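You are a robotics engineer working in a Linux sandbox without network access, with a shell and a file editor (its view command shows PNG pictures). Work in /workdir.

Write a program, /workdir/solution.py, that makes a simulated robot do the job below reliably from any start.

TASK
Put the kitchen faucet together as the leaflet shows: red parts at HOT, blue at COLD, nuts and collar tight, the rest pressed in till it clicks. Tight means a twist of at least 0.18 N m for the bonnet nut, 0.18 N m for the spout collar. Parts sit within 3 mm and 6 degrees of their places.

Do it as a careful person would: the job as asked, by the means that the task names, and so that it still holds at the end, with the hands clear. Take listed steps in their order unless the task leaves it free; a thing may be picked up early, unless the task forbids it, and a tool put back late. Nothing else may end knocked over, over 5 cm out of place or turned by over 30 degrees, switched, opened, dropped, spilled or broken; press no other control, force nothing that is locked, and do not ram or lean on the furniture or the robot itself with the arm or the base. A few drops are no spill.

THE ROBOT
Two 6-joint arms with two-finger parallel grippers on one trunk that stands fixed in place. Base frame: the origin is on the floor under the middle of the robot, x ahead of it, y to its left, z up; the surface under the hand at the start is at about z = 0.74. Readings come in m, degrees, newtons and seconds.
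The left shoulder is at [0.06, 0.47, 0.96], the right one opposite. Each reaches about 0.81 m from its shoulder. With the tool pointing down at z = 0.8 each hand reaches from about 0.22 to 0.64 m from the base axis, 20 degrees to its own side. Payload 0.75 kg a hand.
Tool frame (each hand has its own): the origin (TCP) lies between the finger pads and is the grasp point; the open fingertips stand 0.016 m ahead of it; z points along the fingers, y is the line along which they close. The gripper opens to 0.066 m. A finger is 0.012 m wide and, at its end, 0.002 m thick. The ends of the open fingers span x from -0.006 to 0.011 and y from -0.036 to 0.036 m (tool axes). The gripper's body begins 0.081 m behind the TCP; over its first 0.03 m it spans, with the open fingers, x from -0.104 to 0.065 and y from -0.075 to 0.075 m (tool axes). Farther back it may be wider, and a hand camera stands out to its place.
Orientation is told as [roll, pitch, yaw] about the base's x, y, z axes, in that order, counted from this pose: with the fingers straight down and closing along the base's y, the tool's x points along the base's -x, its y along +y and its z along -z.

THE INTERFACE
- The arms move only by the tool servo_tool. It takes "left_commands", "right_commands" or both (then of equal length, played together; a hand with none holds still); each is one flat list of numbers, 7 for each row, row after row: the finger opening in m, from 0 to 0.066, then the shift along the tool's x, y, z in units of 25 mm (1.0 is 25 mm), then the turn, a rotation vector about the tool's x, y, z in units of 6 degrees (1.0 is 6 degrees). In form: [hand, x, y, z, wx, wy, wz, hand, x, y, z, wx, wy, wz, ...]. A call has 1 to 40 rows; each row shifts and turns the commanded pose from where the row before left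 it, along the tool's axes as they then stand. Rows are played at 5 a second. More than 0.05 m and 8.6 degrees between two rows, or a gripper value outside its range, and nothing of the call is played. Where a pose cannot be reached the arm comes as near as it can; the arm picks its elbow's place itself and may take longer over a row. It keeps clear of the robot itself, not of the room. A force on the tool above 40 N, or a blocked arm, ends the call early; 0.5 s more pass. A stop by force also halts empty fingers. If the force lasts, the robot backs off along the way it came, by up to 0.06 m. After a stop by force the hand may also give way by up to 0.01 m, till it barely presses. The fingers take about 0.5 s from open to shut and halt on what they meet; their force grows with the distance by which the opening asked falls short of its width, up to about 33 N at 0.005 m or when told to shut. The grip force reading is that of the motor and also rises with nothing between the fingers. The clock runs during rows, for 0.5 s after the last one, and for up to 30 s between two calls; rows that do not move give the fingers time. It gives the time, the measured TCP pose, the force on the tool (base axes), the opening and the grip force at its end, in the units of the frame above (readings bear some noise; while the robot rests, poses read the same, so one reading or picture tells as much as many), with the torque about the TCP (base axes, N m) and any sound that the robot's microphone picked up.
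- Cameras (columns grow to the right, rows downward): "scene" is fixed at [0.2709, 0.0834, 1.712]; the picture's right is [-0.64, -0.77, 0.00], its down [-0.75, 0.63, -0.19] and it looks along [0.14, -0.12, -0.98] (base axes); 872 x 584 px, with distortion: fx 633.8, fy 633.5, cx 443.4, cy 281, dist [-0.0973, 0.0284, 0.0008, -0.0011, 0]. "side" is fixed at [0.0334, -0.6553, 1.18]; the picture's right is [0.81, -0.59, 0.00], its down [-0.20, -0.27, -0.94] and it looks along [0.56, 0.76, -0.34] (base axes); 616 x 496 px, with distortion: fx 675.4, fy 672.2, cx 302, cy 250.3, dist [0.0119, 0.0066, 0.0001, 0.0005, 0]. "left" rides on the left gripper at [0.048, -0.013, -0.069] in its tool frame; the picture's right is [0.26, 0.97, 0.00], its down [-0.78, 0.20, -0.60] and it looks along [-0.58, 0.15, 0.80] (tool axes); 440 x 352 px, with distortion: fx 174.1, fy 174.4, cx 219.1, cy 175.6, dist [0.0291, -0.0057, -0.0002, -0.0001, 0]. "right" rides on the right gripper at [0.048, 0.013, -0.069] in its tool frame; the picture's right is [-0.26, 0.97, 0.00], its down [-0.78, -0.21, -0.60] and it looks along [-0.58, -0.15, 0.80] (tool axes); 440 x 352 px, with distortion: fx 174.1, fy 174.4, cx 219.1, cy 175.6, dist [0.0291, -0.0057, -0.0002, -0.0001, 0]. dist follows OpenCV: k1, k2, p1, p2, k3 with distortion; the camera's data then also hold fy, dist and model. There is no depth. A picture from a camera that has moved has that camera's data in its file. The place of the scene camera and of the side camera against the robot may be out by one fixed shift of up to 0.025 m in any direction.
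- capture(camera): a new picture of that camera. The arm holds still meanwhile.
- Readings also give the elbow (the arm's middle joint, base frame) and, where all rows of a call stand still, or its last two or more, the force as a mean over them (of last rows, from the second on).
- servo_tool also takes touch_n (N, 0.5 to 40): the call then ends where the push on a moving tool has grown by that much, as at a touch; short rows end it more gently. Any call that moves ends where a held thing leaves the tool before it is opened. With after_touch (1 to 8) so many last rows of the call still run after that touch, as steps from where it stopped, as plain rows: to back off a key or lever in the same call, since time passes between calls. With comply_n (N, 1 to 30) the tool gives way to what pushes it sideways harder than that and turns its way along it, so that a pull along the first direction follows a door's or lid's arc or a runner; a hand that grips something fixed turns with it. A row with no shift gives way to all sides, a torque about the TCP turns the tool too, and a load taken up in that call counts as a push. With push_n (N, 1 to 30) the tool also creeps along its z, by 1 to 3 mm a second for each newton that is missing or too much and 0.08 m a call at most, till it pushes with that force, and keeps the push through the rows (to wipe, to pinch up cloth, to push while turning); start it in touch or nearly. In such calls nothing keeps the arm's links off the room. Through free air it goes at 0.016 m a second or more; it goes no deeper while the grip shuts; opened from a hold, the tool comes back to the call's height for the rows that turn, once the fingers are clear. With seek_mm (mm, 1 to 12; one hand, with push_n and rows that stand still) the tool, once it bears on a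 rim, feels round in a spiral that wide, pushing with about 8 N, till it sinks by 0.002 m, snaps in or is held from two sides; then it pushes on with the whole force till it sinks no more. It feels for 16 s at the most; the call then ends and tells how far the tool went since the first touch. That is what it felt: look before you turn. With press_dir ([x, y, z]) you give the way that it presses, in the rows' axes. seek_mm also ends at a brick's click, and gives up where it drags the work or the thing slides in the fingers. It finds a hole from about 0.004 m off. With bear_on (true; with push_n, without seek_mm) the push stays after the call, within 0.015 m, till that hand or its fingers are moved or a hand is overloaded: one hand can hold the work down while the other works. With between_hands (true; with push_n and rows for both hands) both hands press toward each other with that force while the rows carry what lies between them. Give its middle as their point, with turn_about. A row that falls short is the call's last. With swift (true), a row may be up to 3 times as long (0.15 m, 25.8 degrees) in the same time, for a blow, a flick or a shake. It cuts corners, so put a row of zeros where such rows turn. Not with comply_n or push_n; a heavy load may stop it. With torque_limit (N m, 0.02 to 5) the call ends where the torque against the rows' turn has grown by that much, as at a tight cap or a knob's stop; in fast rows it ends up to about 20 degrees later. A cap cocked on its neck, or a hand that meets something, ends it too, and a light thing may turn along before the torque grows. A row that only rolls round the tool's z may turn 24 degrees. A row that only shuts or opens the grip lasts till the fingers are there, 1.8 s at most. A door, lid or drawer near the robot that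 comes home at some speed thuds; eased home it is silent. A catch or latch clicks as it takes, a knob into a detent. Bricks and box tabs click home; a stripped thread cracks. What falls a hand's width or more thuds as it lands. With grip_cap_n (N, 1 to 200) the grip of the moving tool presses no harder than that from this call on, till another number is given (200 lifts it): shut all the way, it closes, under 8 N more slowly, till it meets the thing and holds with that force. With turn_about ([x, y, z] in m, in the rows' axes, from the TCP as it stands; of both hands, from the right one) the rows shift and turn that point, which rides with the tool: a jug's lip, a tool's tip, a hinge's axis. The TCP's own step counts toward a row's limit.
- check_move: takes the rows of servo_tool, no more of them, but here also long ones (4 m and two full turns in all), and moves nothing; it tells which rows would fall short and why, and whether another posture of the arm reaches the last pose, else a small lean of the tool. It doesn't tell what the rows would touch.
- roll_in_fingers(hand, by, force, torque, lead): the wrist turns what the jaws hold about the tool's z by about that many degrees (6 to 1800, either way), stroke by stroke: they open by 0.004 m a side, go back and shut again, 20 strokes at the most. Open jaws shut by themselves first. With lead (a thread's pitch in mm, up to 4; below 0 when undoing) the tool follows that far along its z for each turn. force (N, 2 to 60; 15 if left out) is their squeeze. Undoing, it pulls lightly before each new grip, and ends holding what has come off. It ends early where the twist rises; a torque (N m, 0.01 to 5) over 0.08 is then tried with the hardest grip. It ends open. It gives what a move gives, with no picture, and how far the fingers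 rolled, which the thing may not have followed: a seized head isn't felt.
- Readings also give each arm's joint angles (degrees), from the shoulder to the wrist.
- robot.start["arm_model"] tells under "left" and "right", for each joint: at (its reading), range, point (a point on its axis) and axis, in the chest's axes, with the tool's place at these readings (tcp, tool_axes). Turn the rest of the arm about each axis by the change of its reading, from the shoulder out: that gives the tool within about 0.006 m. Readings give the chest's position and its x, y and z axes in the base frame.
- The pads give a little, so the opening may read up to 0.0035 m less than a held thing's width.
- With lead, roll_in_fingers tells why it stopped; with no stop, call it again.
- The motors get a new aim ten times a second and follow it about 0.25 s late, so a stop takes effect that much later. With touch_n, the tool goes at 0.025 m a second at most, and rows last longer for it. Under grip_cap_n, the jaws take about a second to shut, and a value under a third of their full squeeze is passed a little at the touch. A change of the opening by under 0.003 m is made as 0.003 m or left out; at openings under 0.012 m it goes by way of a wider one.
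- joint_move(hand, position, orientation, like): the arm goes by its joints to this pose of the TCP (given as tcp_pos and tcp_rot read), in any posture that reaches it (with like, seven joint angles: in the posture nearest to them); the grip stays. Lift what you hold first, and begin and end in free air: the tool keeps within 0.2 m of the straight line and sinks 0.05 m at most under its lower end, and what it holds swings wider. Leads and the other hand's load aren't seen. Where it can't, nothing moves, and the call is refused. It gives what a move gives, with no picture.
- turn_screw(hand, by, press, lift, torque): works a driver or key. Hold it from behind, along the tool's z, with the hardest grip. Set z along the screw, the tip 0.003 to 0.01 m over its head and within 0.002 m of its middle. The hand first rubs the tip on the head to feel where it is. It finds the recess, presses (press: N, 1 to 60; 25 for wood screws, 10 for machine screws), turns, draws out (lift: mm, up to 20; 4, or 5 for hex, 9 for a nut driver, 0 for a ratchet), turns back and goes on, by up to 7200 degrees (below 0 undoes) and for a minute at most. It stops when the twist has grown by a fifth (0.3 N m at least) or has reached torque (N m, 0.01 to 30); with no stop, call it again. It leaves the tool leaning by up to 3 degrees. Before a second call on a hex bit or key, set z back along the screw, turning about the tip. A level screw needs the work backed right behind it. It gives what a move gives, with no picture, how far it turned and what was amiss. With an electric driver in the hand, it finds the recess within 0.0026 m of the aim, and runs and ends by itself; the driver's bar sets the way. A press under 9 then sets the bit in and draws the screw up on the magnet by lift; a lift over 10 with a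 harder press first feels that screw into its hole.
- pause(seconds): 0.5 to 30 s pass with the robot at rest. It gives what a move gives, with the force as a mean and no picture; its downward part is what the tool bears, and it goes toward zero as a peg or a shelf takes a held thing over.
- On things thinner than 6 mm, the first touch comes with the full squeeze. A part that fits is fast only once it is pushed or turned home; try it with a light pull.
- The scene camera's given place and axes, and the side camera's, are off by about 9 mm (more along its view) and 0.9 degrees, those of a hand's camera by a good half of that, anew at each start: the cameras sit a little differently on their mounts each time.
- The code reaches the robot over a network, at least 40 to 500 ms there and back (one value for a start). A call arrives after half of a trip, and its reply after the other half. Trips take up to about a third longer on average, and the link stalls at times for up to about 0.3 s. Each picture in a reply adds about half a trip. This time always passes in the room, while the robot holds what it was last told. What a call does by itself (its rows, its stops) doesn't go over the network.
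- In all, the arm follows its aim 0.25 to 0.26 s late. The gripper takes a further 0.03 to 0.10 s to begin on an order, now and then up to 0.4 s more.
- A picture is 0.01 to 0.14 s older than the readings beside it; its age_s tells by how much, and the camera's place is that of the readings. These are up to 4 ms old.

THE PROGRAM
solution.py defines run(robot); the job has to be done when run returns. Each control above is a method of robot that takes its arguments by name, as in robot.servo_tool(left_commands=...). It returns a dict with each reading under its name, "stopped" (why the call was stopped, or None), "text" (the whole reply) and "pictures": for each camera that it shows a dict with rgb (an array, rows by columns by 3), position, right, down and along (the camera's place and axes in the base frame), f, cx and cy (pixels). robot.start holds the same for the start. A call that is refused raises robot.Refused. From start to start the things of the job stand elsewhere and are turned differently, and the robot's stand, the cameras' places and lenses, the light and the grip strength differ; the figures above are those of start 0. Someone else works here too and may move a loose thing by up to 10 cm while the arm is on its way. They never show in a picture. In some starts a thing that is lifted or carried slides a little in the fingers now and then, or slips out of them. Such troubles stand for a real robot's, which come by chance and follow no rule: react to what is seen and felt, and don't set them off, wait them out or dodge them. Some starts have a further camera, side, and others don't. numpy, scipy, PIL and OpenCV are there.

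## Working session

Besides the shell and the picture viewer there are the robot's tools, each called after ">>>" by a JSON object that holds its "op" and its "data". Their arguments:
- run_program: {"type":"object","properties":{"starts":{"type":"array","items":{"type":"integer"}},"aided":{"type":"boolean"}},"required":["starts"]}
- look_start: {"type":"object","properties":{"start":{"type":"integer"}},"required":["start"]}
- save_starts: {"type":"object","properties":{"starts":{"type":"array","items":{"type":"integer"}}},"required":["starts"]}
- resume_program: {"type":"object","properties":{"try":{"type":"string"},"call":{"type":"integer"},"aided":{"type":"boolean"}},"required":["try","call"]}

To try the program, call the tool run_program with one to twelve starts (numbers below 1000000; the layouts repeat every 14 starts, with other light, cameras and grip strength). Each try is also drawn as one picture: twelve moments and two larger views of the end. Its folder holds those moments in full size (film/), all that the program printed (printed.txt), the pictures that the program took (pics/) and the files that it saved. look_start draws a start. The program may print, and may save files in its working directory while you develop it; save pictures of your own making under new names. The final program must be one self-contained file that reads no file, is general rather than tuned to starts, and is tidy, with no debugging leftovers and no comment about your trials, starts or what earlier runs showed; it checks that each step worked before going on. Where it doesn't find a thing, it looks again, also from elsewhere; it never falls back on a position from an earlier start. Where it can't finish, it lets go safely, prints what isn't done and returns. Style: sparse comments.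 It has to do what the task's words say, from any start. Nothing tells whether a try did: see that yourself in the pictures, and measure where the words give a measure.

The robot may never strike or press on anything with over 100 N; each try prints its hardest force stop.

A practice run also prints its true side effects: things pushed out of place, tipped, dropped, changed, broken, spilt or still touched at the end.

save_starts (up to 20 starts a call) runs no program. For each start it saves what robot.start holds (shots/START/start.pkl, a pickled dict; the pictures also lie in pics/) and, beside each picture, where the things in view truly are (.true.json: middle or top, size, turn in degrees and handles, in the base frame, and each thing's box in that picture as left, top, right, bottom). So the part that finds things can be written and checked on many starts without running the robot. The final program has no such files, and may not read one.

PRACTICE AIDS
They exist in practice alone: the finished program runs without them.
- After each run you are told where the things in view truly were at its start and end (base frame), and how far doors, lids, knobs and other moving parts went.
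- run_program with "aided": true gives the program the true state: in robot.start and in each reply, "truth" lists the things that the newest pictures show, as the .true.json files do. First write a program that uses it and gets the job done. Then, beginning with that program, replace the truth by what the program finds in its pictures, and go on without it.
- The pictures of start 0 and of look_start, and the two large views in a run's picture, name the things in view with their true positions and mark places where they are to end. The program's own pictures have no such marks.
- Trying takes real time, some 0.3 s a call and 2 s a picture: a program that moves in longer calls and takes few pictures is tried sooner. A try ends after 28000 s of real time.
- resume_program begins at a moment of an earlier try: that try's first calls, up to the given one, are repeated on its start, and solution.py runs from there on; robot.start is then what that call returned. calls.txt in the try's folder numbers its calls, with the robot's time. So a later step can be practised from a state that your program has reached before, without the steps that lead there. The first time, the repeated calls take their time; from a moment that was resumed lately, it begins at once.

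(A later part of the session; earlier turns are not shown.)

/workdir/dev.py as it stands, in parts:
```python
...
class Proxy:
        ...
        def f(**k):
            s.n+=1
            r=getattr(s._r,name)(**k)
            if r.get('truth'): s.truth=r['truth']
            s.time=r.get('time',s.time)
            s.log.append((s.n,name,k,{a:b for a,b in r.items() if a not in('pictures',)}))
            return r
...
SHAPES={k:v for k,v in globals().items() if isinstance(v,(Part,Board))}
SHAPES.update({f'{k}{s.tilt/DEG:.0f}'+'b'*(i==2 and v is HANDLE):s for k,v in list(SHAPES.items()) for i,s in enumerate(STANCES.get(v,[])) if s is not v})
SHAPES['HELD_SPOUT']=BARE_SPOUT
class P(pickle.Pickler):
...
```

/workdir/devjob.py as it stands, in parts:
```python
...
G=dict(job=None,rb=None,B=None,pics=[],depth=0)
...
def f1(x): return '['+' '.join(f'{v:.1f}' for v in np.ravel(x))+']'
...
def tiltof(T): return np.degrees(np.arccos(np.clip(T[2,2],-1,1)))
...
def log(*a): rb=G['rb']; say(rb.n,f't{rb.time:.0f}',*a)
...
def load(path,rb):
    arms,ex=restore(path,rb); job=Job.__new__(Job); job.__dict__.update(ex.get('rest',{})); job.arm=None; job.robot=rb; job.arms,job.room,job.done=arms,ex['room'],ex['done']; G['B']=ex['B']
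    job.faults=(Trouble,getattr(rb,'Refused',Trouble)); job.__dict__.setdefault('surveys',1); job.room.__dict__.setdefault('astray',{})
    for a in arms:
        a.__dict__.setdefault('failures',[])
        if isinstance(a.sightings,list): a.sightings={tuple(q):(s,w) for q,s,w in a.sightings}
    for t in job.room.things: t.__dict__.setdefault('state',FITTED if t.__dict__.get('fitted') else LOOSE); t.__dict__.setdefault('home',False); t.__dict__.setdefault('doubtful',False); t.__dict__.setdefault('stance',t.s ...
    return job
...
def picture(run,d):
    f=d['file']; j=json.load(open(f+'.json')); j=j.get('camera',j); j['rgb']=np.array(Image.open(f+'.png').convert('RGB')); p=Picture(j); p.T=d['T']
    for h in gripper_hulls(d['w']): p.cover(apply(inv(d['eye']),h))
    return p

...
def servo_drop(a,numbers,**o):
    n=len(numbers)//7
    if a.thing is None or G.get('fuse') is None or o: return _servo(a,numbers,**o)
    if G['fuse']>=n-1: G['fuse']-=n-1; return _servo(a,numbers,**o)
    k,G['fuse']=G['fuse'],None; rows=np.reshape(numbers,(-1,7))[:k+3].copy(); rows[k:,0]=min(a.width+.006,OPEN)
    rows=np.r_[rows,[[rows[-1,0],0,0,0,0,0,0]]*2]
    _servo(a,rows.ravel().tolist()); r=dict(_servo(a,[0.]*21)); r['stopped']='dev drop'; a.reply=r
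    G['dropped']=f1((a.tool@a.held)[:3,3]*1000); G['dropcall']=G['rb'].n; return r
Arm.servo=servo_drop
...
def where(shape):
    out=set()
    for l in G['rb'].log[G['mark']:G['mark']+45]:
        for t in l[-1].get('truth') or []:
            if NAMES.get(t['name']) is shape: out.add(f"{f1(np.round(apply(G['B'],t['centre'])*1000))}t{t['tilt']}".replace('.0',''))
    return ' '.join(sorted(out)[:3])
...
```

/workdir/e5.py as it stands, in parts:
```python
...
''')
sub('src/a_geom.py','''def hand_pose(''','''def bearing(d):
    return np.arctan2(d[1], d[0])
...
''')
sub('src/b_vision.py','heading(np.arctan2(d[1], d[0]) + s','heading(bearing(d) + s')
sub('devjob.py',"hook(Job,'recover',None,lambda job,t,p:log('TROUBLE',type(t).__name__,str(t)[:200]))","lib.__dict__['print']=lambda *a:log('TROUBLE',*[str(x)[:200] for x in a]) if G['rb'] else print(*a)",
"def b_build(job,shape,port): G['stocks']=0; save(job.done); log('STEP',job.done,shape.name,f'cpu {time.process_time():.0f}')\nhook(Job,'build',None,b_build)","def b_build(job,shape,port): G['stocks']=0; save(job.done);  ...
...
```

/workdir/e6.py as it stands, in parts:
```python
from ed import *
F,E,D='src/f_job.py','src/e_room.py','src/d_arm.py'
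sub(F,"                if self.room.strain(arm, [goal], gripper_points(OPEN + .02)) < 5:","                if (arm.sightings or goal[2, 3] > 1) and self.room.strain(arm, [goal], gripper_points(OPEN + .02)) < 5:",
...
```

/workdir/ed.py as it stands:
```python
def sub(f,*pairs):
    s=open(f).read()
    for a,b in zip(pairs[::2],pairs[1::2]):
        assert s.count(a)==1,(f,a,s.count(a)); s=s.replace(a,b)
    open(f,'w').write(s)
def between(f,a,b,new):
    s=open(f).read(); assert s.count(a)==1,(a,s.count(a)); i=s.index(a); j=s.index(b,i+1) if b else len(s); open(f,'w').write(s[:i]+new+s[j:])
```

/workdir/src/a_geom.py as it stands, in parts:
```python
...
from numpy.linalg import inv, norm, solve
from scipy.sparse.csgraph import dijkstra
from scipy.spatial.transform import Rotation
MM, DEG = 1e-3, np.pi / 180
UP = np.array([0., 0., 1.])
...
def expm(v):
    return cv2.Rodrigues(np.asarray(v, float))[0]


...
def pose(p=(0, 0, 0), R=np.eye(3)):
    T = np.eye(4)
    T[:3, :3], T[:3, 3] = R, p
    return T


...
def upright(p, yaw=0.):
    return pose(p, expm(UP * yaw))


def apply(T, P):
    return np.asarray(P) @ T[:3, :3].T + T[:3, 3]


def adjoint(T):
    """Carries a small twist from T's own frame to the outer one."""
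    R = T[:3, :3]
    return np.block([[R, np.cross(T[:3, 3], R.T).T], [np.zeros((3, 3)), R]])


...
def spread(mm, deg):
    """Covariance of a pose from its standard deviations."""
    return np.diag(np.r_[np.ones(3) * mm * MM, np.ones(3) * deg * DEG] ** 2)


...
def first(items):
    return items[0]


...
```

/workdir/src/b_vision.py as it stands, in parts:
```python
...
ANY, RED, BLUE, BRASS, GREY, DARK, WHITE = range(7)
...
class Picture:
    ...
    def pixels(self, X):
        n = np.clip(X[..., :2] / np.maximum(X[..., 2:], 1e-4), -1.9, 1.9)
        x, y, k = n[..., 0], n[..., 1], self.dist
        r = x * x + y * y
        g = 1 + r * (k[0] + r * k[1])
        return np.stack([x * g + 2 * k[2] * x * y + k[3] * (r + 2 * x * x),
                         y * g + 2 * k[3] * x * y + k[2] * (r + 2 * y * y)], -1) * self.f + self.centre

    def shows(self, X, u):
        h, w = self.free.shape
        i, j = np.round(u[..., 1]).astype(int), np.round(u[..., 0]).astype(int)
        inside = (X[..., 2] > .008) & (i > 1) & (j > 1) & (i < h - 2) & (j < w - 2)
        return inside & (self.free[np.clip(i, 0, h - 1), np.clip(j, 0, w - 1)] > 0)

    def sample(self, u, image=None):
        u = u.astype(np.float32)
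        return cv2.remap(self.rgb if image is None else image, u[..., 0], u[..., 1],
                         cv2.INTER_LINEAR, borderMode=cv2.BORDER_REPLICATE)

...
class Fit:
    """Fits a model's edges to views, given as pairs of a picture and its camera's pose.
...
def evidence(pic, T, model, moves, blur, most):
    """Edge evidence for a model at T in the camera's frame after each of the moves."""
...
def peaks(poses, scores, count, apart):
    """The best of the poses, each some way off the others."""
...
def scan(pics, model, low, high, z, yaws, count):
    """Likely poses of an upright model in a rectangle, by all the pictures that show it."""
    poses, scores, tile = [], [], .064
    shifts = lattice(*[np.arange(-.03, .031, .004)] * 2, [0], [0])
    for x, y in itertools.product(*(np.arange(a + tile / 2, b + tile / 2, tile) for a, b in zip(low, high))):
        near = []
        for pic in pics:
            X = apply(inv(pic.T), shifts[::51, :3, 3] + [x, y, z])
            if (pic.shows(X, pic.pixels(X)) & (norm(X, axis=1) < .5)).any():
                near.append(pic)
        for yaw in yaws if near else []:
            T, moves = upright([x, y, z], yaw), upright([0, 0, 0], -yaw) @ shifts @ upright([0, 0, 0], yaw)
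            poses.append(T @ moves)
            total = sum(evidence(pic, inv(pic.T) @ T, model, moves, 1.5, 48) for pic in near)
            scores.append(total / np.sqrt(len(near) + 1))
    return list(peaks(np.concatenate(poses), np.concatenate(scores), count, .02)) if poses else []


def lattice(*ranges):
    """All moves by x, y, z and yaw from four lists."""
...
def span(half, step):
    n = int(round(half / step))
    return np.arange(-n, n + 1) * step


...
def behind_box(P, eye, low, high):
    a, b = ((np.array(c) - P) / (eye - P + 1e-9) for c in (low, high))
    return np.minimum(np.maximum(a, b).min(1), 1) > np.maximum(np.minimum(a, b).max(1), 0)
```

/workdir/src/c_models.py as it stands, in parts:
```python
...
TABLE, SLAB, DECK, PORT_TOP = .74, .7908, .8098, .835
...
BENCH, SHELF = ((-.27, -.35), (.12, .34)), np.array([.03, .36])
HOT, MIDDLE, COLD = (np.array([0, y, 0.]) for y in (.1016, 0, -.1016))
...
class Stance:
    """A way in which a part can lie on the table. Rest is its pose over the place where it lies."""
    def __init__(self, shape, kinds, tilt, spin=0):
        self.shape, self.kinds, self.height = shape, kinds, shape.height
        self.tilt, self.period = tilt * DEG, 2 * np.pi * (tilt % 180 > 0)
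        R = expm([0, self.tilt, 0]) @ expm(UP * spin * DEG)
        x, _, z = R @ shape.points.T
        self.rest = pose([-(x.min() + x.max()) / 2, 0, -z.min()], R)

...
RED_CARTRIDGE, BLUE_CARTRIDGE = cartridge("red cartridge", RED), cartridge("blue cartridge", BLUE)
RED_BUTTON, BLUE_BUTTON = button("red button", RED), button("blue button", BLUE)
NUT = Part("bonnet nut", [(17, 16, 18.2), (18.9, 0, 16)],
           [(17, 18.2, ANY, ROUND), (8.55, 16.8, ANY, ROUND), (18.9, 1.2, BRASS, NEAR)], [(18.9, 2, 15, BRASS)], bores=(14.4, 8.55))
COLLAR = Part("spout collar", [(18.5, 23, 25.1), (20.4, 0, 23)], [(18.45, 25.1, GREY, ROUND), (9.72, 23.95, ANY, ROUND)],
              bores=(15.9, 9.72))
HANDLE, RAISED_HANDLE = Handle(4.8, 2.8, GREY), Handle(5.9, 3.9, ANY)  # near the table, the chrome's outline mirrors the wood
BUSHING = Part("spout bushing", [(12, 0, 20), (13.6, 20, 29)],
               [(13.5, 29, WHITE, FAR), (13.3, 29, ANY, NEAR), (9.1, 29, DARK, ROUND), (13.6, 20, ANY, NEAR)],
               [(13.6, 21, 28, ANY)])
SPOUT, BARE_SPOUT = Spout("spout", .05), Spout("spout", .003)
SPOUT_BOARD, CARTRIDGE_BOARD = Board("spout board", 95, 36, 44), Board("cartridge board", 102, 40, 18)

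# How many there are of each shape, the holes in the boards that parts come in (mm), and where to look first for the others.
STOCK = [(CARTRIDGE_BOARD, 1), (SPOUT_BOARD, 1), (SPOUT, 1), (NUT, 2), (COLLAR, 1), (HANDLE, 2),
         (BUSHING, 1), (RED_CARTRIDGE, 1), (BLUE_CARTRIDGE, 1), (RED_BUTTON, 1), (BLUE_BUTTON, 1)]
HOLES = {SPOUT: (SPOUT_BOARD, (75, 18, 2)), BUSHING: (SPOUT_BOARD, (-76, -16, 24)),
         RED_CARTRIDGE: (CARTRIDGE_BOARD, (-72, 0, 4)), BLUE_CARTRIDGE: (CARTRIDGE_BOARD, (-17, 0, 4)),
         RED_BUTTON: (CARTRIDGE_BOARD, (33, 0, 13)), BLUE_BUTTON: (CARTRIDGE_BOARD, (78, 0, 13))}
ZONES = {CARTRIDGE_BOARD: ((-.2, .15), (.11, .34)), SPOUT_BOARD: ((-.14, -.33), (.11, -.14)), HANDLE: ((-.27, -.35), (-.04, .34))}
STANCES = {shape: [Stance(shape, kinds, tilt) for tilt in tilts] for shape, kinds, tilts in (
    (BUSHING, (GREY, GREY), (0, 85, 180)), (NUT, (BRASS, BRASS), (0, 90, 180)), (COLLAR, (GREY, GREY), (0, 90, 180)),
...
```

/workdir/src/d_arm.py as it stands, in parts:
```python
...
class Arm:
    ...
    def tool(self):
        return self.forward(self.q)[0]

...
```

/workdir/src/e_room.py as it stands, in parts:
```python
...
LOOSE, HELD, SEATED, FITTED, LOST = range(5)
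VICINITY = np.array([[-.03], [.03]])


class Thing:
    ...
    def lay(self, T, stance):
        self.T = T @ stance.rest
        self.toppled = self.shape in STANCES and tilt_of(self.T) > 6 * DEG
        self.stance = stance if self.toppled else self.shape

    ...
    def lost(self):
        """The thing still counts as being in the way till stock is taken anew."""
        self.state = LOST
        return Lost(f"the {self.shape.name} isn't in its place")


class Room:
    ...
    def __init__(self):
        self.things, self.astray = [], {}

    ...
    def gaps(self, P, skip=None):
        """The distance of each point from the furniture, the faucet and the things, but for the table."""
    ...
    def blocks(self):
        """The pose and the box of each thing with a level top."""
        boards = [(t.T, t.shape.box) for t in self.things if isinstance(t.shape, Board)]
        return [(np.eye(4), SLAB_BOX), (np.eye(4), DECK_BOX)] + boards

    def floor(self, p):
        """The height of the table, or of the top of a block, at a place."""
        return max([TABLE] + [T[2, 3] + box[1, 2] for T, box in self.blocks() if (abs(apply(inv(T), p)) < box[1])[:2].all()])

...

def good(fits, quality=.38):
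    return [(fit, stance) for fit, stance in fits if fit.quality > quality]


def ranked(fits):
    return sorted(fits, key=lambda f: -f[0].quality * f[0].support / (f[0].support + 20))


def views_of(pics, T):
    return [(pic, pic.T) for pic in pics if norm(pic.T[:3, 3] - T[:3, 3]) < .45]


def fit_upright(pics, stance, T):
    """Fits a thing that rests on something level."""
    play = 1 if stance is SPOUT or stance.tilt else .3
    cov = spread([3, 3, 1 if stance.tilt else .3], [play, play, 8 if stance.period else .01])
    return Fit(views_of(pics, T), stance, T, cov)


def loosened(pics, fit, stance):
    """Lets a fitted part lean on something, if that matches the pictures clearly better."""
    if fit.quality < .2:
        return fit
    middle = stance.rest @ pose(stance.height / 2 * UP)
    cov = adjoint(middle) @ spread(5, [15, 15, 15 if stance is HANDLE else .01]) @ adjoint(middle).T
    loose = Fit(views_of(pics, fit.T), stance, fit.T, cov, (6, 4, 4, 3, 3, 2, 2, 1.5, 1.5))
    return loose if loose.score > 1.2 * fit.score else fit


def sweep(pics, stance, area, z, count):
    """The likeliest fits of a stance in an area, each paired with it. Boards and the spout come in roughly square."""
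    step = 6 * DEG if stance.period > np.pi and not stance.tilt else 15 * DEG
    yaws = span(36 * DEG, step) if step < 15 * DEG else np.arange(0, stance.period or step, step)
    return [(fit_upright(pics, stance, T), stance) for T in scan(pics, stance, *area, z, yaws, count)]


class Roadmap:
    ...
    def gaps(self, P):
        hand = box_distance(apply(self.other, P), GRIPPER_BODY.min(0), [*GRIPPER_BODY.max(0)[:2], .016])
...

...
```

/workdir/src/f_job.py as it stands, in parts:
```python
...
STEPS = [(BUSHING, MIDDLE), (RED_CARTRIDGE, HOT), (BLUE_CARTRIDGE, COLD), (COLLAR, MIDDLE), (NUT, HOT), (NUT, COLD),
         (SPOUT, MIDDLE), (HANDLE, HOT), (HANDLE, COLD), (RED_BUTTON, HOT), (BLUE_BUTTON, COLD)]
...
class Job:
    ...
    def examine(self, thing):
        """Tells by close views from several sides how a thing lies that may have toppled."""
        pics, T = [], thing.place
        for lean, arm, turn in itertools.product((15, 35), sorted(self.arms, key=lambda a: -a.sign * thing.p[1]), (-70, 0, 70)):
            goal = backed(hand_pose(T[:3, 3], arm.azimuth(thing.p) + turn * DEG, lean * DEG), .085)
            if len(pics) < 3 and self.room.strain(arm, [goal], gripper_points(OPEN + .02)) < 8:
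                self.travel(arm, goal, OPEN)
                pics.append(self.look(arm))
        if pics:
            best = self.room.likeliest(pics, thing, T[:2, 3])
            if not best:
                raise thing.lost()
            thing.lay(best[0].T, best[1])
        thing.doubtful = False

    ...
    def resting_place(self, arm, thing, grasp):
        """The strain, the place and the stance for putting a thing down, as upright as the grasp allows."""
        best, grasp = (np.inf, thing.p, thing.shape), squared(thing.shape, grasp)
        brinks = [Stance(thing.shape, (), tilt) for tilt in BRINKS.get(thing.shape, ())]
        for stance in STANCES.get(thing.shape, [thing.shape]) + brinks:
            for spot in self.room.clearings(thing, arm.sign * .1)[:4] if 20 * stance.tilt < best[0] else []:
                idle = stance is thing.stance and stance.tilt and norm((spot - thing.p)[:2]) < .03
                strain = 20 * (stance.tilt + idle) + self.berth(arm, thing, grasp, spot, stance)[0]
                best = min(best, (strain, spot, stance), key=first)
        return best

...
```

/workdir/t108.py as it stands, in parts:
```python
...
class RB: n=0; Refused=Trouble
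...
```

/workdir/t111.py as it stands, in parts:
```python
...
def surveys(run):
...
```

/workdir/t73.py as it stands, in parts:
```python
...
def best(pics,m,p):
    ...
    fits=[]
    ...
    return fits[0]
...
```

```bash
cd /workdir && python - <<'E'
from ed import *
sub('src/a_geom.py','from scipy.sparse.csgraph','from scipy.ndimage import gaussian_filter, median_filter\nfrom scipy.sparse.csgraph')
sub('src/b_vision.py','np.minimum(np.maximum(a, b).min(1), 1) > np.maximum(np.minimum(a, b).max(1), 0)','np.minimum(np.maximum(a, b).min(-1), 1) > np.maximum(np.minimum(a, b).max(-1), 0)',
'''    def sample(self, u, image=None):''','''    def sees(self, P):
        """Tells which points in the outer frame it shows from near enough."""
        X = apply(inv(self.T), P)
        return self.shows(X, self.pixels(X)) & (norm(X, axis=-1) < .5)

    def sample(self, u, image=None):''',
'''        near = []
        for pic in pics:
            X = apply(inv(pic.T), shifts[::51, :3, 3] + [x, y, z])
            if (pic.shows(X, pic.pixels(X)) & (norm(X, axis=1) < .5)).any():
                near.append(pic)
''','''        near = [pic for pic in pics if pic.sees(shifts[::51, :3, 3] + [x, y, z]).any()]
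''')
between('src/c_models.py','STANCES = {shape:',None,'''# A part's stances on level ground, some more for when it leans on something, and the tilts from which it drops nearer to upright.
STANCES = {shape: [Stance(shape, kinds, tilt) for tilt in tilts] for shape, kinds, tilts in (
    (BUSHING, (GREY, GREY), (0, 85, 180)), (NUT, (BRASS, BRASS), (0, 90, 180)), (COLLAR, (GREY, GREY), (0, 90, 180)),
    (RED_CARTRIDGE, (ANY, ANY, RED, ANY), (0, 84)), (BLUE_CARTRIDGE, (ANY, ANY, BLUE, ANY), (0, 84)),
    (RED_BUTTON, (RED, RED), (0, 41, 90, 180)), (BLUE_BUTTON, (BLUE, BLUE), (0, 41, 90, 180)))}
STANCES[HANDLE] = [HANDLE] + [Stance(HANDLE, (GREY, GREY), *angles) for angles in ((45, 11), (45, -11), (56, 45), (180, 0))]
LEANINGS = {shape: [Stance(shape, stances[1].kinds, tilt, spin) for tilt in (30, 60, 120, 150)
                    for spin in (0, 45)[:1 + (shape is HANDLE)]] for shape, stances in STANCES.items()}
BRINKS = {shape: [Stance(shape, (), tilt, 45 * (tilt > 45)) for tilt in tilts] for shape, tilts in (
    (BUSHING, (16, 115)), (NUT, (25, 102)), (COLLAR, (22, 106)), (HANDLE, (18, 92)),
    (RED_CARTRIDGE, (8,)), (BLUE_CARTRIDGE, (8,)), (RED_BUTTON, (110,)), (BLUE_BUTTON, (110,)))}
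# How a part's colour differs from the wood's, if not by being bluer.
TINTS = {RED_CARTRIDGE: (1, -1, 0), RED_BUTTON: (1, -1, 0), NUT: (0, 1, -1)}
''')
sub('src/c_models.py','''        self.tilt, self.period = tilt * DEG, 2 * np.pi * (tilt % 180 > 0)
        R = expm([0, self.tilt, 0]) @ expm(UP * spin * DEG)
''','''        self.tilt, self.period = tilt * DEG, 2 * np.pi if tilt % 180 else shape.period
        R = expm([0, self.tilt, 0]) @ expm(UP * spin * DEG * bool(shape.period))
''')
between('src/e_room.py','    def floor(self, p):','def good(fits','''    def floor(self, P):
        """The height of the table, or of the top of a block, under points."""
        over = lambda T, box: (abs(apply(inv(T), P)) < box[1])[..., :2].all(-1)
        return np.max([np.where(over(T, box), T[2, 3] + box[1, 2], TABLE) for T, box in self.blocks()], 0)

    def holes(self, shape):
        """The poses of a part in the hole that it comes in."""
        board, hole = HOLES.get(shape, (None, None))
        return [upright([*apply(t.T, hole)[:2], TABLE + hole[2]], t.yaw) for t in self.things if t.shape is board]

    def haunts(self, pics, shape, count):
        """Fits of an upright shape, each with its stance, in the likeliest places first."""
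        yield from ranked([(fit_upright(pics, shape, T), shape) for T in self.holes(shape)], .33)
        if shape in ZONES:
            yield from ranked(sweep(pics, shape, ZONES[shape], TABLE, count), .38)
        area, z = (ZONES[SPOUT_BOARD], TABLE + HOLES[SPOUT][1][2]) if shape is SPOUT else (BENCH, TABLE)
        yield from ranked(sweep(pics, shape, area, z, count), .38)

    def aerial(self, pics):
        """The colours of the bench against the table's: for each cell, the median of the pictures that show it."""
        floor, layers = self.floor(CELLS), []
        P = CELLS + (floor + .008)[..., None] * UP
        for pic in pics:
            hidden = [behind_box(apply(inv(T), P), apply(inv(T), pic.T[:3, 3]), *box) for T, box in self.blocks()]
            seen = pic.sees(P) & ~np.any(hidden, 0)
            colours = np.log(pic.sample(pic.pixels(apply(inv(pic.T), P))) + 10)
            layers.append(np.ma.array(colours - np.median(colours[seen & (floor == TABLE)], 0), mask=np.dstack([~seen] * 3)))
        return np.ma.median(layers, 0).filled(0)

    def strays(self, pics, shape):
        """Fits of a part that has gone astray: where it was last, and where its colour has turned up since the beginning."""
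        now, before = (view @ TINTS.get(shape, (-1, 0, 1)) for view in (self.aerial(pics), self.bare))
        news = gaussian_filter(now - np.maximum(before, median_filter(now, 19)), shape.radius / .009).ravel()
        cells, misses = CELLS.reshape(-1, 3), [t.place[:3, 3] * [1, 1, 0] for t in self.missed if t.shape is shape]
        news *= np.min([norm(cells - t.place[:3, 3] * [1, 1, 0], axis=1) for t in self.things], 0) > .02
        leads = [T[:3, 3] for T in peaks(np.array([pose(p) for p in cells]), news, 3, .03)]
        merits = []
        for place in leads + misses[-1:]:
            fit, stance = self.likeliest(pics, shape, place)
            doubt = .15 * sum(norm((fit.T[:3, 3] - p)[:2]) < .02 for p in misses[:-1] + misses[-1:] * (len(misses) > 1))
            merits.append((fit.quality + news[norm((cells - fit.T[:3, 3])[:, :2], axis=1) < .016].max(initial=0) - doubt, fit, stance))
        yield from (found for merit, *found in sorted(merits, key=first, reverse=True) if merit > .4)

    def take_stock(self, pics):
        """Finds the loose things anew in pictures, and tells whether all are there."""
        before = self.things
        self.missed += [t for t in before if t.state == LOST]
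        self.things = [t for t in before if t.state == HELD or t.state != LOST and any(map(t.on, (HOT, MIDDLE, COLD)))]
        sure = [t for t in before if t.state != LOST and not (t.state == LOOSE and (t.doubtful or t.toppled))]
        for shape, count in STOCK:
            expected = sum(t.shape is shape for t in sure) if before and shape in STANCES else count
            for thing in self.gather(shape, expected, self.haunts(pics, shape, count + 4)):
                moved = not any(t.shape is shape and norm(t.p - thing.p) < .008 for t in sure)
                thing.doubtful = bool(before) and moved and shape in STANCES
        for shape, count in STOCK:
            for fits in (self.strays(pics, shape), self.haunts(pics, shape, count + 4)) if shape in STANCES else ():
                for thing in self.gather(shape, count, fits):
                    thing.doubtful = True
        if not before:
            near = [norm((CELLS - t.p)[..., :2], axis=2) < .035 for t in self.things if t.shape in STANCES]
            self.bare = self.aerial(pics) * ~np.any(near, 0)[..., None]
        return len(self.things) == sum(count for _, count in STOCK)

    def gather(self, shape, count, fits):
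        """Adds things from fits till there are so many of a shape, and yields them."""
        while sum(t.shape is shape for t in self.things) < count and (found := next(fits, None)):
            if not self.taken(shape, found[0].T):
                self.things.append(Thing(shape, found[0].T, found[1]))
                yield self.things[-1]

    def taken(self, shape, T, skip=None):
        """Tells whether another part stands in that place, or a block lies over it."""
        parts = [t for t in self.things if t is not skip and t.state != HELD and isinstance(t.shape, Part)]
        near = any(norm((t.place - T)[:2, 3]) < .02 for t in parts)
        return isinstance(shape, Part) and (near or T[2, 3] < TABLE + MM < self.floor(T[:3, 3]))

    def lodged(self, pics, shape, stance, place):
        """The likeliest poses of a stance near a place, each let down onto what lies under it."""
        shifts, poses, scores = lattice(*[span(.024, .004)] * 2, [0], [0]), [], []
        for yaw in np.arange(0, stance.period or 1e-3, 15 * DEG):
            T = shifts @ upright(place * [1, 1, 0], yaw)
            P = apply(upright(0, yaw) @ stance.rest, shape.points) + T[:, None, :3, 3]
            floor, level = self.floor(P), self.floor(T[:, None, :3, 3])
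            T[:, 2, 3] = (np.where(floor < level + .025, floor, level) - P[..., 2]).max(1)
            middle = T[len(T) // 2]
            poses.append(T)
            scores.append(sum(evidence(pic, inv(pic.T) @ middle, stance, inv(middle) @ T, 1.5, 64) for pic in pics))
        return peaks(np.concatenate(poses), np.concatenate(scores), 2 + (stance in STANCES[shape]), .012)

    def likeliest(self, pics, shape, place, skip=None):
        """The best fit of a part near a place, and its stance. It takes clearer evidence to have it lean or sink in."""
        place = np.r_[place[:2], self.floor(place) + .01]
        pics = sorted(pics, key=lambda pic: norm(pic.T[:3, 3] - place) - pic.sees(place))[:4]
        fits = [(1, fit_upright(pics, shape, T), shape) for T in self.holes(shape) if norm(T[:2, 3] - place[:2]) < .04]
        for stance in STANCES[shape] + LEANINGS[shape]:
            for T in self.lodged(pics, shape, stance, place):
                fit = fit_upright(pics, stance, T)
                for trust, fit in [(.83, loosened(pics, fit, stance))] + [(1, fit)] * (stance in STANCES[shape]):
                    P = apply(fit.T @ stance.rest, shape.points)
                    sunk = min(self.gaps(P, skip).min(), P[:, 2].min() - TABLE) < -2.5 * MM
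                    fits.append((trust * (.8 if sunk else 1) * (not self.taken(shape, fit.T, skip)), fit, stance))
        alone = lambda fit, stance: sum(Fit([(pic, pic.T)], stance, fit.T, spread(1, .5), (2, 1.5, 1.5)).score for pic in pics)
        fits = sorted(fits, key=lambda f: -f[0] * f[1].score)[:8]
        return max(fits, key=lambda f: f[0] * alone(*f[1:]))[1:]


''')
between('src/e_room.py','def good(fits','def views_of','''def ranked(fits, quality):
    fits = [(fit, stance) for fit, stance in fits if fit.quality > quality]
    return sorted(fits, key=lambda f: -f[0].quality * f[0].support / (f[0].support + 20))


''')
between('src/e_room.py','def loosened(','def sweep(','''def loosened(pics, fit, stance):
    """Fits a part anew that may lean on something."""
    middle, round_ = stance.rest @ pose(stance.height / 2 * UP), getattr(stance, "shape", stance) is not HANDLE
    cov = adjoint(middle) @ spread(5, [15, 15, .01 if round_ else 15]) @ adjoint(middle).T
    return Fit(views_of(pics, fit.T), stance, fit.T, cov, (6, 4, 4, 3, 3, 2, 2, 1.5, 1.5))


''')
sub('src/e_room.py','VICINITY = np.array([[-.03], [.03]])\n','''VICINITY = np.array([[-.03], [.03]])
CELLS = np.stack(np.meshgrid(*(np.arange(a, b, .004) for a, b in zip(*BENCH)), 0, indexing="ij"), -1)[:, :, 0]
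''','self.things, self.astray = [], {}','self.things, self.missed, self.bare = [], [], 0 * CELLS')
sub('src/c_models.py','''HOLES = {SPOUT: (SPOUT_BOARD, (75, 18, 2)), BUSHING: (SPOUT_BOARD, (-76, -16, 24)),
         RED_CARTRIDGE: (CARTRIDGE_BOARD, (-72, 0, 4)), BLUE_CARTRIDGE: (CARTRIDGE_BOARD, (-17, 0, 4)),
         RED_BUTTON: (CARTRIDGE_BOARD, (33, 0, 13)), BLUE_BUTTON: (CARTRIDGE_BOARD, (78, 0, 13))}''',
'''HOLES = {SPOUT: (SPOUT_BOARD, (.075, .018, .002)), BUSHING: (SPOUT_BOARD, (-.076, -.016, .024)),
         RED_CARTRIDGE: (CARTRIDGE_BOARD, (-.072, 0, .004)), BLUE_CARTRIDGE: (CARTRIDGE_BOARD, (-.017, 0, .004)),
         RED_BUTTON: (CARTRIDGE_BOARD, (.033, 0, .013)), BLUE_BUTTON: (CARTRIDGE_BOARD, (.078, 0, .013))}''','that parts come in (mm), and','that parts come in, and')
sub('src/f_job.py','''            best = self.room.likeliest(pics, thing, T[:2, 3])
            if not best:
                raise thing.lost()
            thing.lay(best[0].T, best[1])
''','''            fit, stance = self.room.likeliest(pics, thing.shape, T[:3, 3], thing)
            if fit.quality < .3:
                raise thing.lost()
            thing.lay(fit.T, stance)
''','''        brinks = [Stance(thing.shape, (), tilt) for tilt in BRINKS.get(thing.shape, ())]
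        for stance in STANCES.get(thing.shape, [thing.shape]) + brinks:
''','''        for stance in dict.fromkeys([*STANCES.get(thing.shape, []), *BRINKS.get(thing.shape, []), thing.stance]):
''')
sub('dev.py',"SHAPES['HELD_SPOUT']","SHAPES.update({f'{k}{n}{i}':s for k,v in list(SHAPES.items()) for n,D in (('L',LEANINGS),('B',BRINKS)) for i,s in enumerate(D.get(v,[]))})\nSHAPES['HELD_SPOUT']")
sub('devjob.py',"job.room.__dict__.setdefault('astray',{})","job.room.__dict__.setdefault('missed',[]); job.room.__dict__.setdefault('bare',0*CELLS)",
"G['dropped']=f1((a.tool@a.held)[:3,3]*1000);","G['dropped']=f1((a.tool@a.held)[:3,3]*1000); G['arming']=None;")
E
cat > t113.py <<'E'
from t111 import *
def setup2(run,s,S):
    job=load(f'runs/{run}/ck_d0.pkl',RB()); room=job.room; first_=[picture(run,d) for d in S[0]['pics']]
    near=[norm((CELLS-t.p)[...,:2],axis=2)<.035 for t in room.things if t.shape in STANCES]
    room.bare=room.aerial(first_)*~np.any(near,0)[...,None]
    shape=STEPS[s['step']][0]; job=load(f'runs/{run}/ck_d{s["step"]}.pkl',RB()); job.room.bare=room.bare
    return job,shape
if __name__=='__main__':
  cases={'220':(93,134,327,571,631,757,900,957,1064,1209),'221':(90,297,471,522,692,809,865),'222':(87,306,675,906),'223':(95,488,311,724,958,1024)}
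  for k in sys.argv[1].split(','):
    run='053_start'+k; S=surveys(run)
    for s in S:
        if s['n'] not in cases[k] or len(sys.argv)>2 and str(s['n']) not in sys.argv[2].split(','): continue
        job,shape=setup2(run,s,S); room=job.room; pics=[picture(run,d) for d in s['pics']]; t0=time.process_time()
        room.missed=[t for t in room.things if t.state==LOST and t.shape is shape]; room.things=[t for t in room.things if t.state!=LOST]
        for t in list(room.things):
            if t.shape in STANCES and not any(a is t.shape and norm((p-t.place[:3,3])[:2])<.012 for a,p,_ in s['truth']): room.things.remove(t)
        tr=[(p,t) for a,p,t in s['truth'] if a is shape and not any(x.shape is shape and norm((p-x.p)[:2])<.012 for x in room.things)]
        out=[]
        for fit,st in room.strays(pics,shape):
            T=fit.T@st.rest; c=apply(T,shape.height/2*UP); out.append(f"q{fit.quality:.2f} t{tiltof(T):.0f} d{min([norm(c-p) for p,_ in tr] or [1])*1000:.0f}")
        print(k,s['n'],shape.name,[int(t) for _,t in tr],f'{time.process_time()-t0:.0f}s',' | '.join(out),flush=True)
E
(python t113.py 220,222 > o1.txt 2>&1 &); python t113.py 221,223 > o2.txt 2>&1; sleep 20; cat o1.txt o2.txt
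```

```text
220 93 spout bushing [86] 12s q0.55 t85 d2 | q0.48 t90 d657
220 134 spout bushing [86] 12s q0.63 t56 d9 | q0.36 t71 d226 | q0.22 t85 d674
220 327 red cartridge [146] 21s q0.42 t149 d1
220 571 spout collar [180] 14s q0.40 t121 d191 | q0.46 t180 d1
220 631 spout collar [90] 15s q0.41 t84 d2 | q0.36 t28 d2
220 757 bonnet nut [0] 14s q0.50 t0 d1 | q0.31 t90 d91 | q0.33 t9 d224
220 900 cross handle [56] 34s q0.43 t57 d1 | q0.37 t44 d6
220 957 cross handle [0] 38s q0.55 t0 d0 | q0.28 t56 d13
220 1064 red button [180] 16s q0.37 t180 d1 | q0.37 t180 d1 | q0.45 t19 d148 | q0.40 t180 d188
220 1209 blue button [90] 16s q0.56 t90 d1 | q0.52 t103 d2 | q0.25 t155 d172
222 87 spout bushing [86] 15s q0.40 t117 d205 | q0.31 t128 d185 | q0.22 t180 d455 | q0.24 t85 d482
222 306 red cartridge [59] 24s q0.37 t56 d1 | q0.31 t127 d170
222 675 red button [39] 15s q0.30 t28 d3 | q0.39 t180 d119
222 906 blue button [180] 15s q0.62 t169 d2 | q0.37 t180 d149 | q0.24 t180 d211
221 90 spout bushing [86] 14s q0.73 t85 d1 | q0.29 t171 d77 | q0.23 t148 d92
221 297 red cartridge [84] 22s q0.48 t85 d2 | q0.29 t84 d116
221 471 blue cartridge [0] 22s q0.68 t0 d1
221 522 blue cartridge [59] 21s q0.54 t58 d0 | q0.51 t57 d1 | q0.19 t9 d212
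221 692 cross handle [] 26s q0.62 t0 d1000
221 809 blue button [0] 14s q0.78 t0 d0 | q0.22 t168 d280
221 865 blue button [39] 15s q0.85 t33 d2 | q0.22 t180 d68 | q0.21 t85 d54
223 95 spout bushing [86] 14s q0.29 t180 d958
223 311 red cartridge [84] 24s q0.55 t85 d1
223 488 blue cartridge [84, 84, 84] 25s 
223 724 cross handle [180] 42s q0.53 t179 d1 | q0.41 t45 d247 | q0.23 t14 d175
223 958 blue button [180] 16s q0.63 t171 d1 | q0.29 t180 d263
223 1024 blue button [39] 15s q0.91 t41 d0 | q0.88 t41 d0 | q0.30 t152 d107 | q0.22 t169 d96
```

```bash
cd /workdir && cat > t114.py <<'E'
from t113 import *
for k,n in (('222',87),('220',571),('220',93)):
    run='053_start'+k; S=surveys(run); s=next(s for s in S if s['n']==n); job,shape=setup2(run,s,S); room=job.room; pics=[picture(run,d) for d in s['pics']]
    room.things=[t for t in room.things if t.state!=LOST]
    for t in list(room.things):
        if t.shape in STANCES and not any(a is t.shape and norm((p-t.place[:3,3])[:2])<.012 for a,p,_ in s['truth']): room.things.remove(t); print('removed',t.shape.name)
    print([(a.name[:8],f1(p*1000)) for a,p,_ in s['truth']])
    for hue in ((-1,0,1),(-.7,.3,1)):
        now, before = (view @ hue for view in (room.aerial(pics), room.bare))
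        news = gaussian_filter(now - np.maximum(before, median_filter(now, 19)), shape.radius / .009).ravel(); cells=CELLS.reshape(-1,3)
        news *= np.min([norm(cells - t.place[:3, 3] * [1, 1, 0], axis=1) for t in room.things], 0) > .02
        print(k,n,hue,[(f1(T[:2,3]*1000),news[norm(cells-T[:3,3],axis=1).argmin()].round(2)) for T in peaks(np.array([pose(p) for p in cells]), news, 5, .03)])
E
python t114.py
```

```text
[('red cart', '[-104.2 236.8 772.0]'), ('blue car', '[-49.2 232.9 772.0]'), ('spout bu', '[-218.5 -208.3 752.0]'), ('bonnet n', '[-102.0 129.8 749.0]'), ('bonnet n', '[-201.8 8.7 749.0]'), ('cross ha', '[-177.7 -84.3 756.0]'), ('cross ha', '[-151.5 -189.2 756.0]'), ('red butt', '[0.8 229.0 760.0]'), ('blue but', '[45.8 226.1 760.0]'), ('spout co', '[-100.8 -24.2 752.0]'), ('spout', '[19.5 -199.0 852.0]'), ('spout bo', '[2.5 -219.0 762.0]'), ('cartridg', '[-32.2 232.0 749.0]')]
222 87 (-1, 0, 1) [('[-154.0 238.0]', np.float64(0.25)), ('[-154.0 290.0]', np.float64(0.21)), ('[-54.0 -126.0]', np.float64(0.21)), ('[-90.0 -42.0]', np.float64(0.19)), ('[-142.0 -210.0]', np.float64(0.19))]
222 87 (-0.7, 0.3, 1) [('[-54.0 -138.0]', np.float64(0.37)), ('[22.0 138.0]', np.float64(0.28)), ('[10.0 70.0]', np.float64(0.26)), ('[118.0 190.0]', np.float64(0.24)), ('[-162.0 242.0]', np.float64(0.22))]
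removed spout bushing
[('red cart', '[-100.6 186.8 765.0]'), ('blue car', '[-152.4 9.7 768.0]'), ('spout bu', '[11.8 -185.0 12.0]'), ('bonnet n', '[-183.7 235.7 749.0]'), ('bonnet n', '[-189.5 77.7 749.0]'), ('cross ha', '[-117.3 -86.2 756.0]'), ('cross ha', '[-193.1 -230.3 756.0]'), ('red butt', '[26.3 250.0 760.0]'), ('blue but', '[70.3 256.0 760.0]'), ('spout co', '[-170.6 147.7 752.0]'), ('spout', '[35.8 -217.0 852.0]'), ('spout bo', '[17.9 -236.0 762.0]'), ('cartridg', '[-6.7 245.9 749.0]')]
220 571 (-1, 0, 1) [('[-154.0 338.0]', np.float64(0.13)), ('[54.0 242.0]', np.float64(0.11)), ('[-154.0 150.0]', np.float64(0.08)), ('[62.0 274.0]', np.float64(0.08)), ('[-10.0 -334.0]', np.float64(0.07))]
220 571 (-0.7, 0.3, 1) [('[-50.0 6.0]', np.float64(0.22)), ('[62.0 274.0]', np.float64(0.14)), ('[34.0 134.0]', np.float64(0.14)), ('[-90.0 254.0]', np.float64(0.12)), ('[54.0 242.0]', np.float64(0.1))]
[('red cart', '[-77.7 236.8 772.0]'), ('blue car', '[-23.7 243.9 772.0]'), ('spout bu', '[-23.0 -310.1 752.0]'), ('bonnet n', '[-183.7 235.7 749.0]'), ('bonnet n', '[-189.5 77.7 749.0]'), ('cross ha', '[-117.3 -86.2 756.0]'), ('cross ha', '[-193.1 -230.3 756.0]'), ('red butt', '[26.3 250.0 760.0]'), ('blue but', '[70.3 256.0 760.0]'), ('spout co', '[-91.5 99.8 752.0]'), ('spout', '[35.8 -217.0 852.0]'), ('spout bo', '[17.9 -236.0 762.0]'), ('cartridg', '[-6.7 245.9 749.0]')]
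220 93 (-1, 0, 1) [('[-78.0 114.0]', np.float64(0.2)), ('[-114.0 -106.0]', np.float64(0.17)), ('[82.0 338.0]', np.float64(0.13)), ('[-18.0 266.0]', np.float64(0.13)), ('[30.0 146.0]', np.float64(0.12))]
220 93 (-0.7, 0.3, 1) [('[22.0 142.0]', np.float64(0.29)), ('[-54.0 6.0]', np.float64(0.22)), ('[34.0 54.0]', np.float64(0.19)), ('[94.0 118.0]', np.float64(0.18)), ('[-14.0 -314.0]', np.float64(0.17))]
```

```bash
cd /workdir && sed -i 's/np.ma.median(layers, 0)/np.ma.median(np.ma.stack(layers), 0)/' src/e_room.py && python t114.py | grep -v "^\[('red" | sed 's/np.float64//g'; (python t113.py 220,222 > o1.txt 2>&1 &); python t113.py 221,223 > o2.txt 2>&1; sleep 25; cat o1.txt o2.txt
```

```text
222 87 (-1, 0, 1) [('[-222.0 -214.0]', (0.38)), ('[-54.0 -146.0]', (0.28)), ('[-142.0 -210.0]', (0.25)), ('[-70.0 -350.0]', (0.23)), ('[-90.0 -42.0]', (0.19))]
222 87 (-0.7, 0.3, 1) [('[-222.0 -210.0]', (0.65)), ('[-54.0 -142.0]', (0.46)), ('[-122.0 214.0]', (0.25)), ('[54.0 250.0]', (0.22)), ('[90.0 -130.0]', (0.21))]
removed spout bushing
220 571 (-1, 0, 1) [('[-162.0 154.0]', (0.22)), ('[-194.0 -250.0]', (0.18)), ('[-270.0 -114.0]', (0.18)), ('[-110.0 -106.0]', (0.14)), ('[54.0 242.0]', (0.12))]
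220 571 (-0.7, 0.3, 1) [('[70.0 278.0]', (0.18)), ('[-90.0 258.0]', (0.16)), ('[-58.0 258.0]', (0.12)), ('[-54.0 222.0]', (0.1)), ('[-50.0 -350.0]', (0.09))]
220 93 (-1, 0, 1) [('[-26.0 -310.0]', (0.21)), ('[-74.0 110.0]', (0.19)), ('[-114.0 -106.0]', (0.16)), ('[-190.0 -250.0]', (0.16)), ('[-270.0 -118.0]', (0.11))]
220 93 (-0.7, 0.3, 1) [('[-18.0 -314.0]', (0.35)), ('[-98.0 258.0]', (0.23)), ('[-54.0 218.0]', (0.22)), ('[70.0 282.0]', (0.21)), ('[-90.0 210.0]', (0.16))]
220 93 spout bushing [86] 14s q0.55 t85 d2 | q0.55 t85 d2
220 134 spout bushing [86] 10s q0.64 t151 d7 | q0.63 t56 d9 | q0.36 t71 d226 | q0.23 t131 d76
220 327 red cartridge [146] 22s q0.42 t149 d1
220 571 spout collar [180] 15s q0.46 t180 d1 | q0.38 t63 d287 | q0.30 t143 d402
220 631 spout collar [90] 15s q0.41 t84 d2 | q0.36 t28 d2 | q0.27 t95 d202
220 757 bonnet nut [0] 14s q0.50 t0 d1 | q0.41 t174 d294 | q0.31 t90 d91
220 900 cross handle [56] 34s q0.43 t57 d1 | q0.37 t44 d6 | q0.22 t49 d289
220 957 cross handle [0] 36s q0.61 t4 d176 | q0.28 t56 d13 | q0.25 t71 d272 | q0.22 t63 d189
220 1064 red button [180] 16s q0.37 t180 d1 | q0.37 t180 d1 | q0.45 t19 d148 | q0.40 t180 d188
220 1209 blue button [90] 16s q0.56 t90 d1 | q0.52 t103 d2
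222 87 spout bushing [86] 14s q0.56 t85 d0 | q0.34 t85 d185 | q0.31 t128 d185 | q0.22 t180 d67
222 306 red cartridge [59] 23s q0.37 t56 d1
222 675 red button [39] 15s q0.30 t28 d3 | q0.30 t180 d123
222 906 blue button [180] 16s q0.62 t169 d2 | q0.25 t84 d274 | q0.37 t180 d149
221 90 spout bushing [86] 13s q0.73 t85 d1 | q0.29 t171 d77 | q0.24 t180 d113
221 297 red cartridge [84] 22s q0.48 t85 d2
221 471 blue cartridge [0] 22s q0.68 t0 d1 | q0.28 t144 d319
221 522 blue cartridge [59] 22s q0.54 t58 d0 | q0.51 t57 d1 | q0.27 t0 d224
221 692 cross handle [] 27s q0.62 t0 d1000
221 809 blue button [0] 15s q0.78 t0 d0
221 865 blue button [39] 15s q0.85 t33 d2 | q0.28 t171 d170 | q0.25 t180 d69
223 95 spout bushing [86] 13s q0.29 t180 d958
223 311 red cartridge [84] 23s q0.55 t85 d1 | q0.36 t147 d334
223 488 blue cartridge [84, 84, 84] 23s 
223 724 cross handle [180] 40s q0.53 t179 d1 | q0.62 t4 d43 | q0.41 t45 d247
223 958 blue button [180] 15s q0.63 t171 d1 | q0.29 t180 d263 | q0.26 t130 d446
223 1024 blue button [39] 15s q0.88 t41 d0 | q0.81 t41 d1 | q0.22 t169 d96 | q0.23 t102 d230
```

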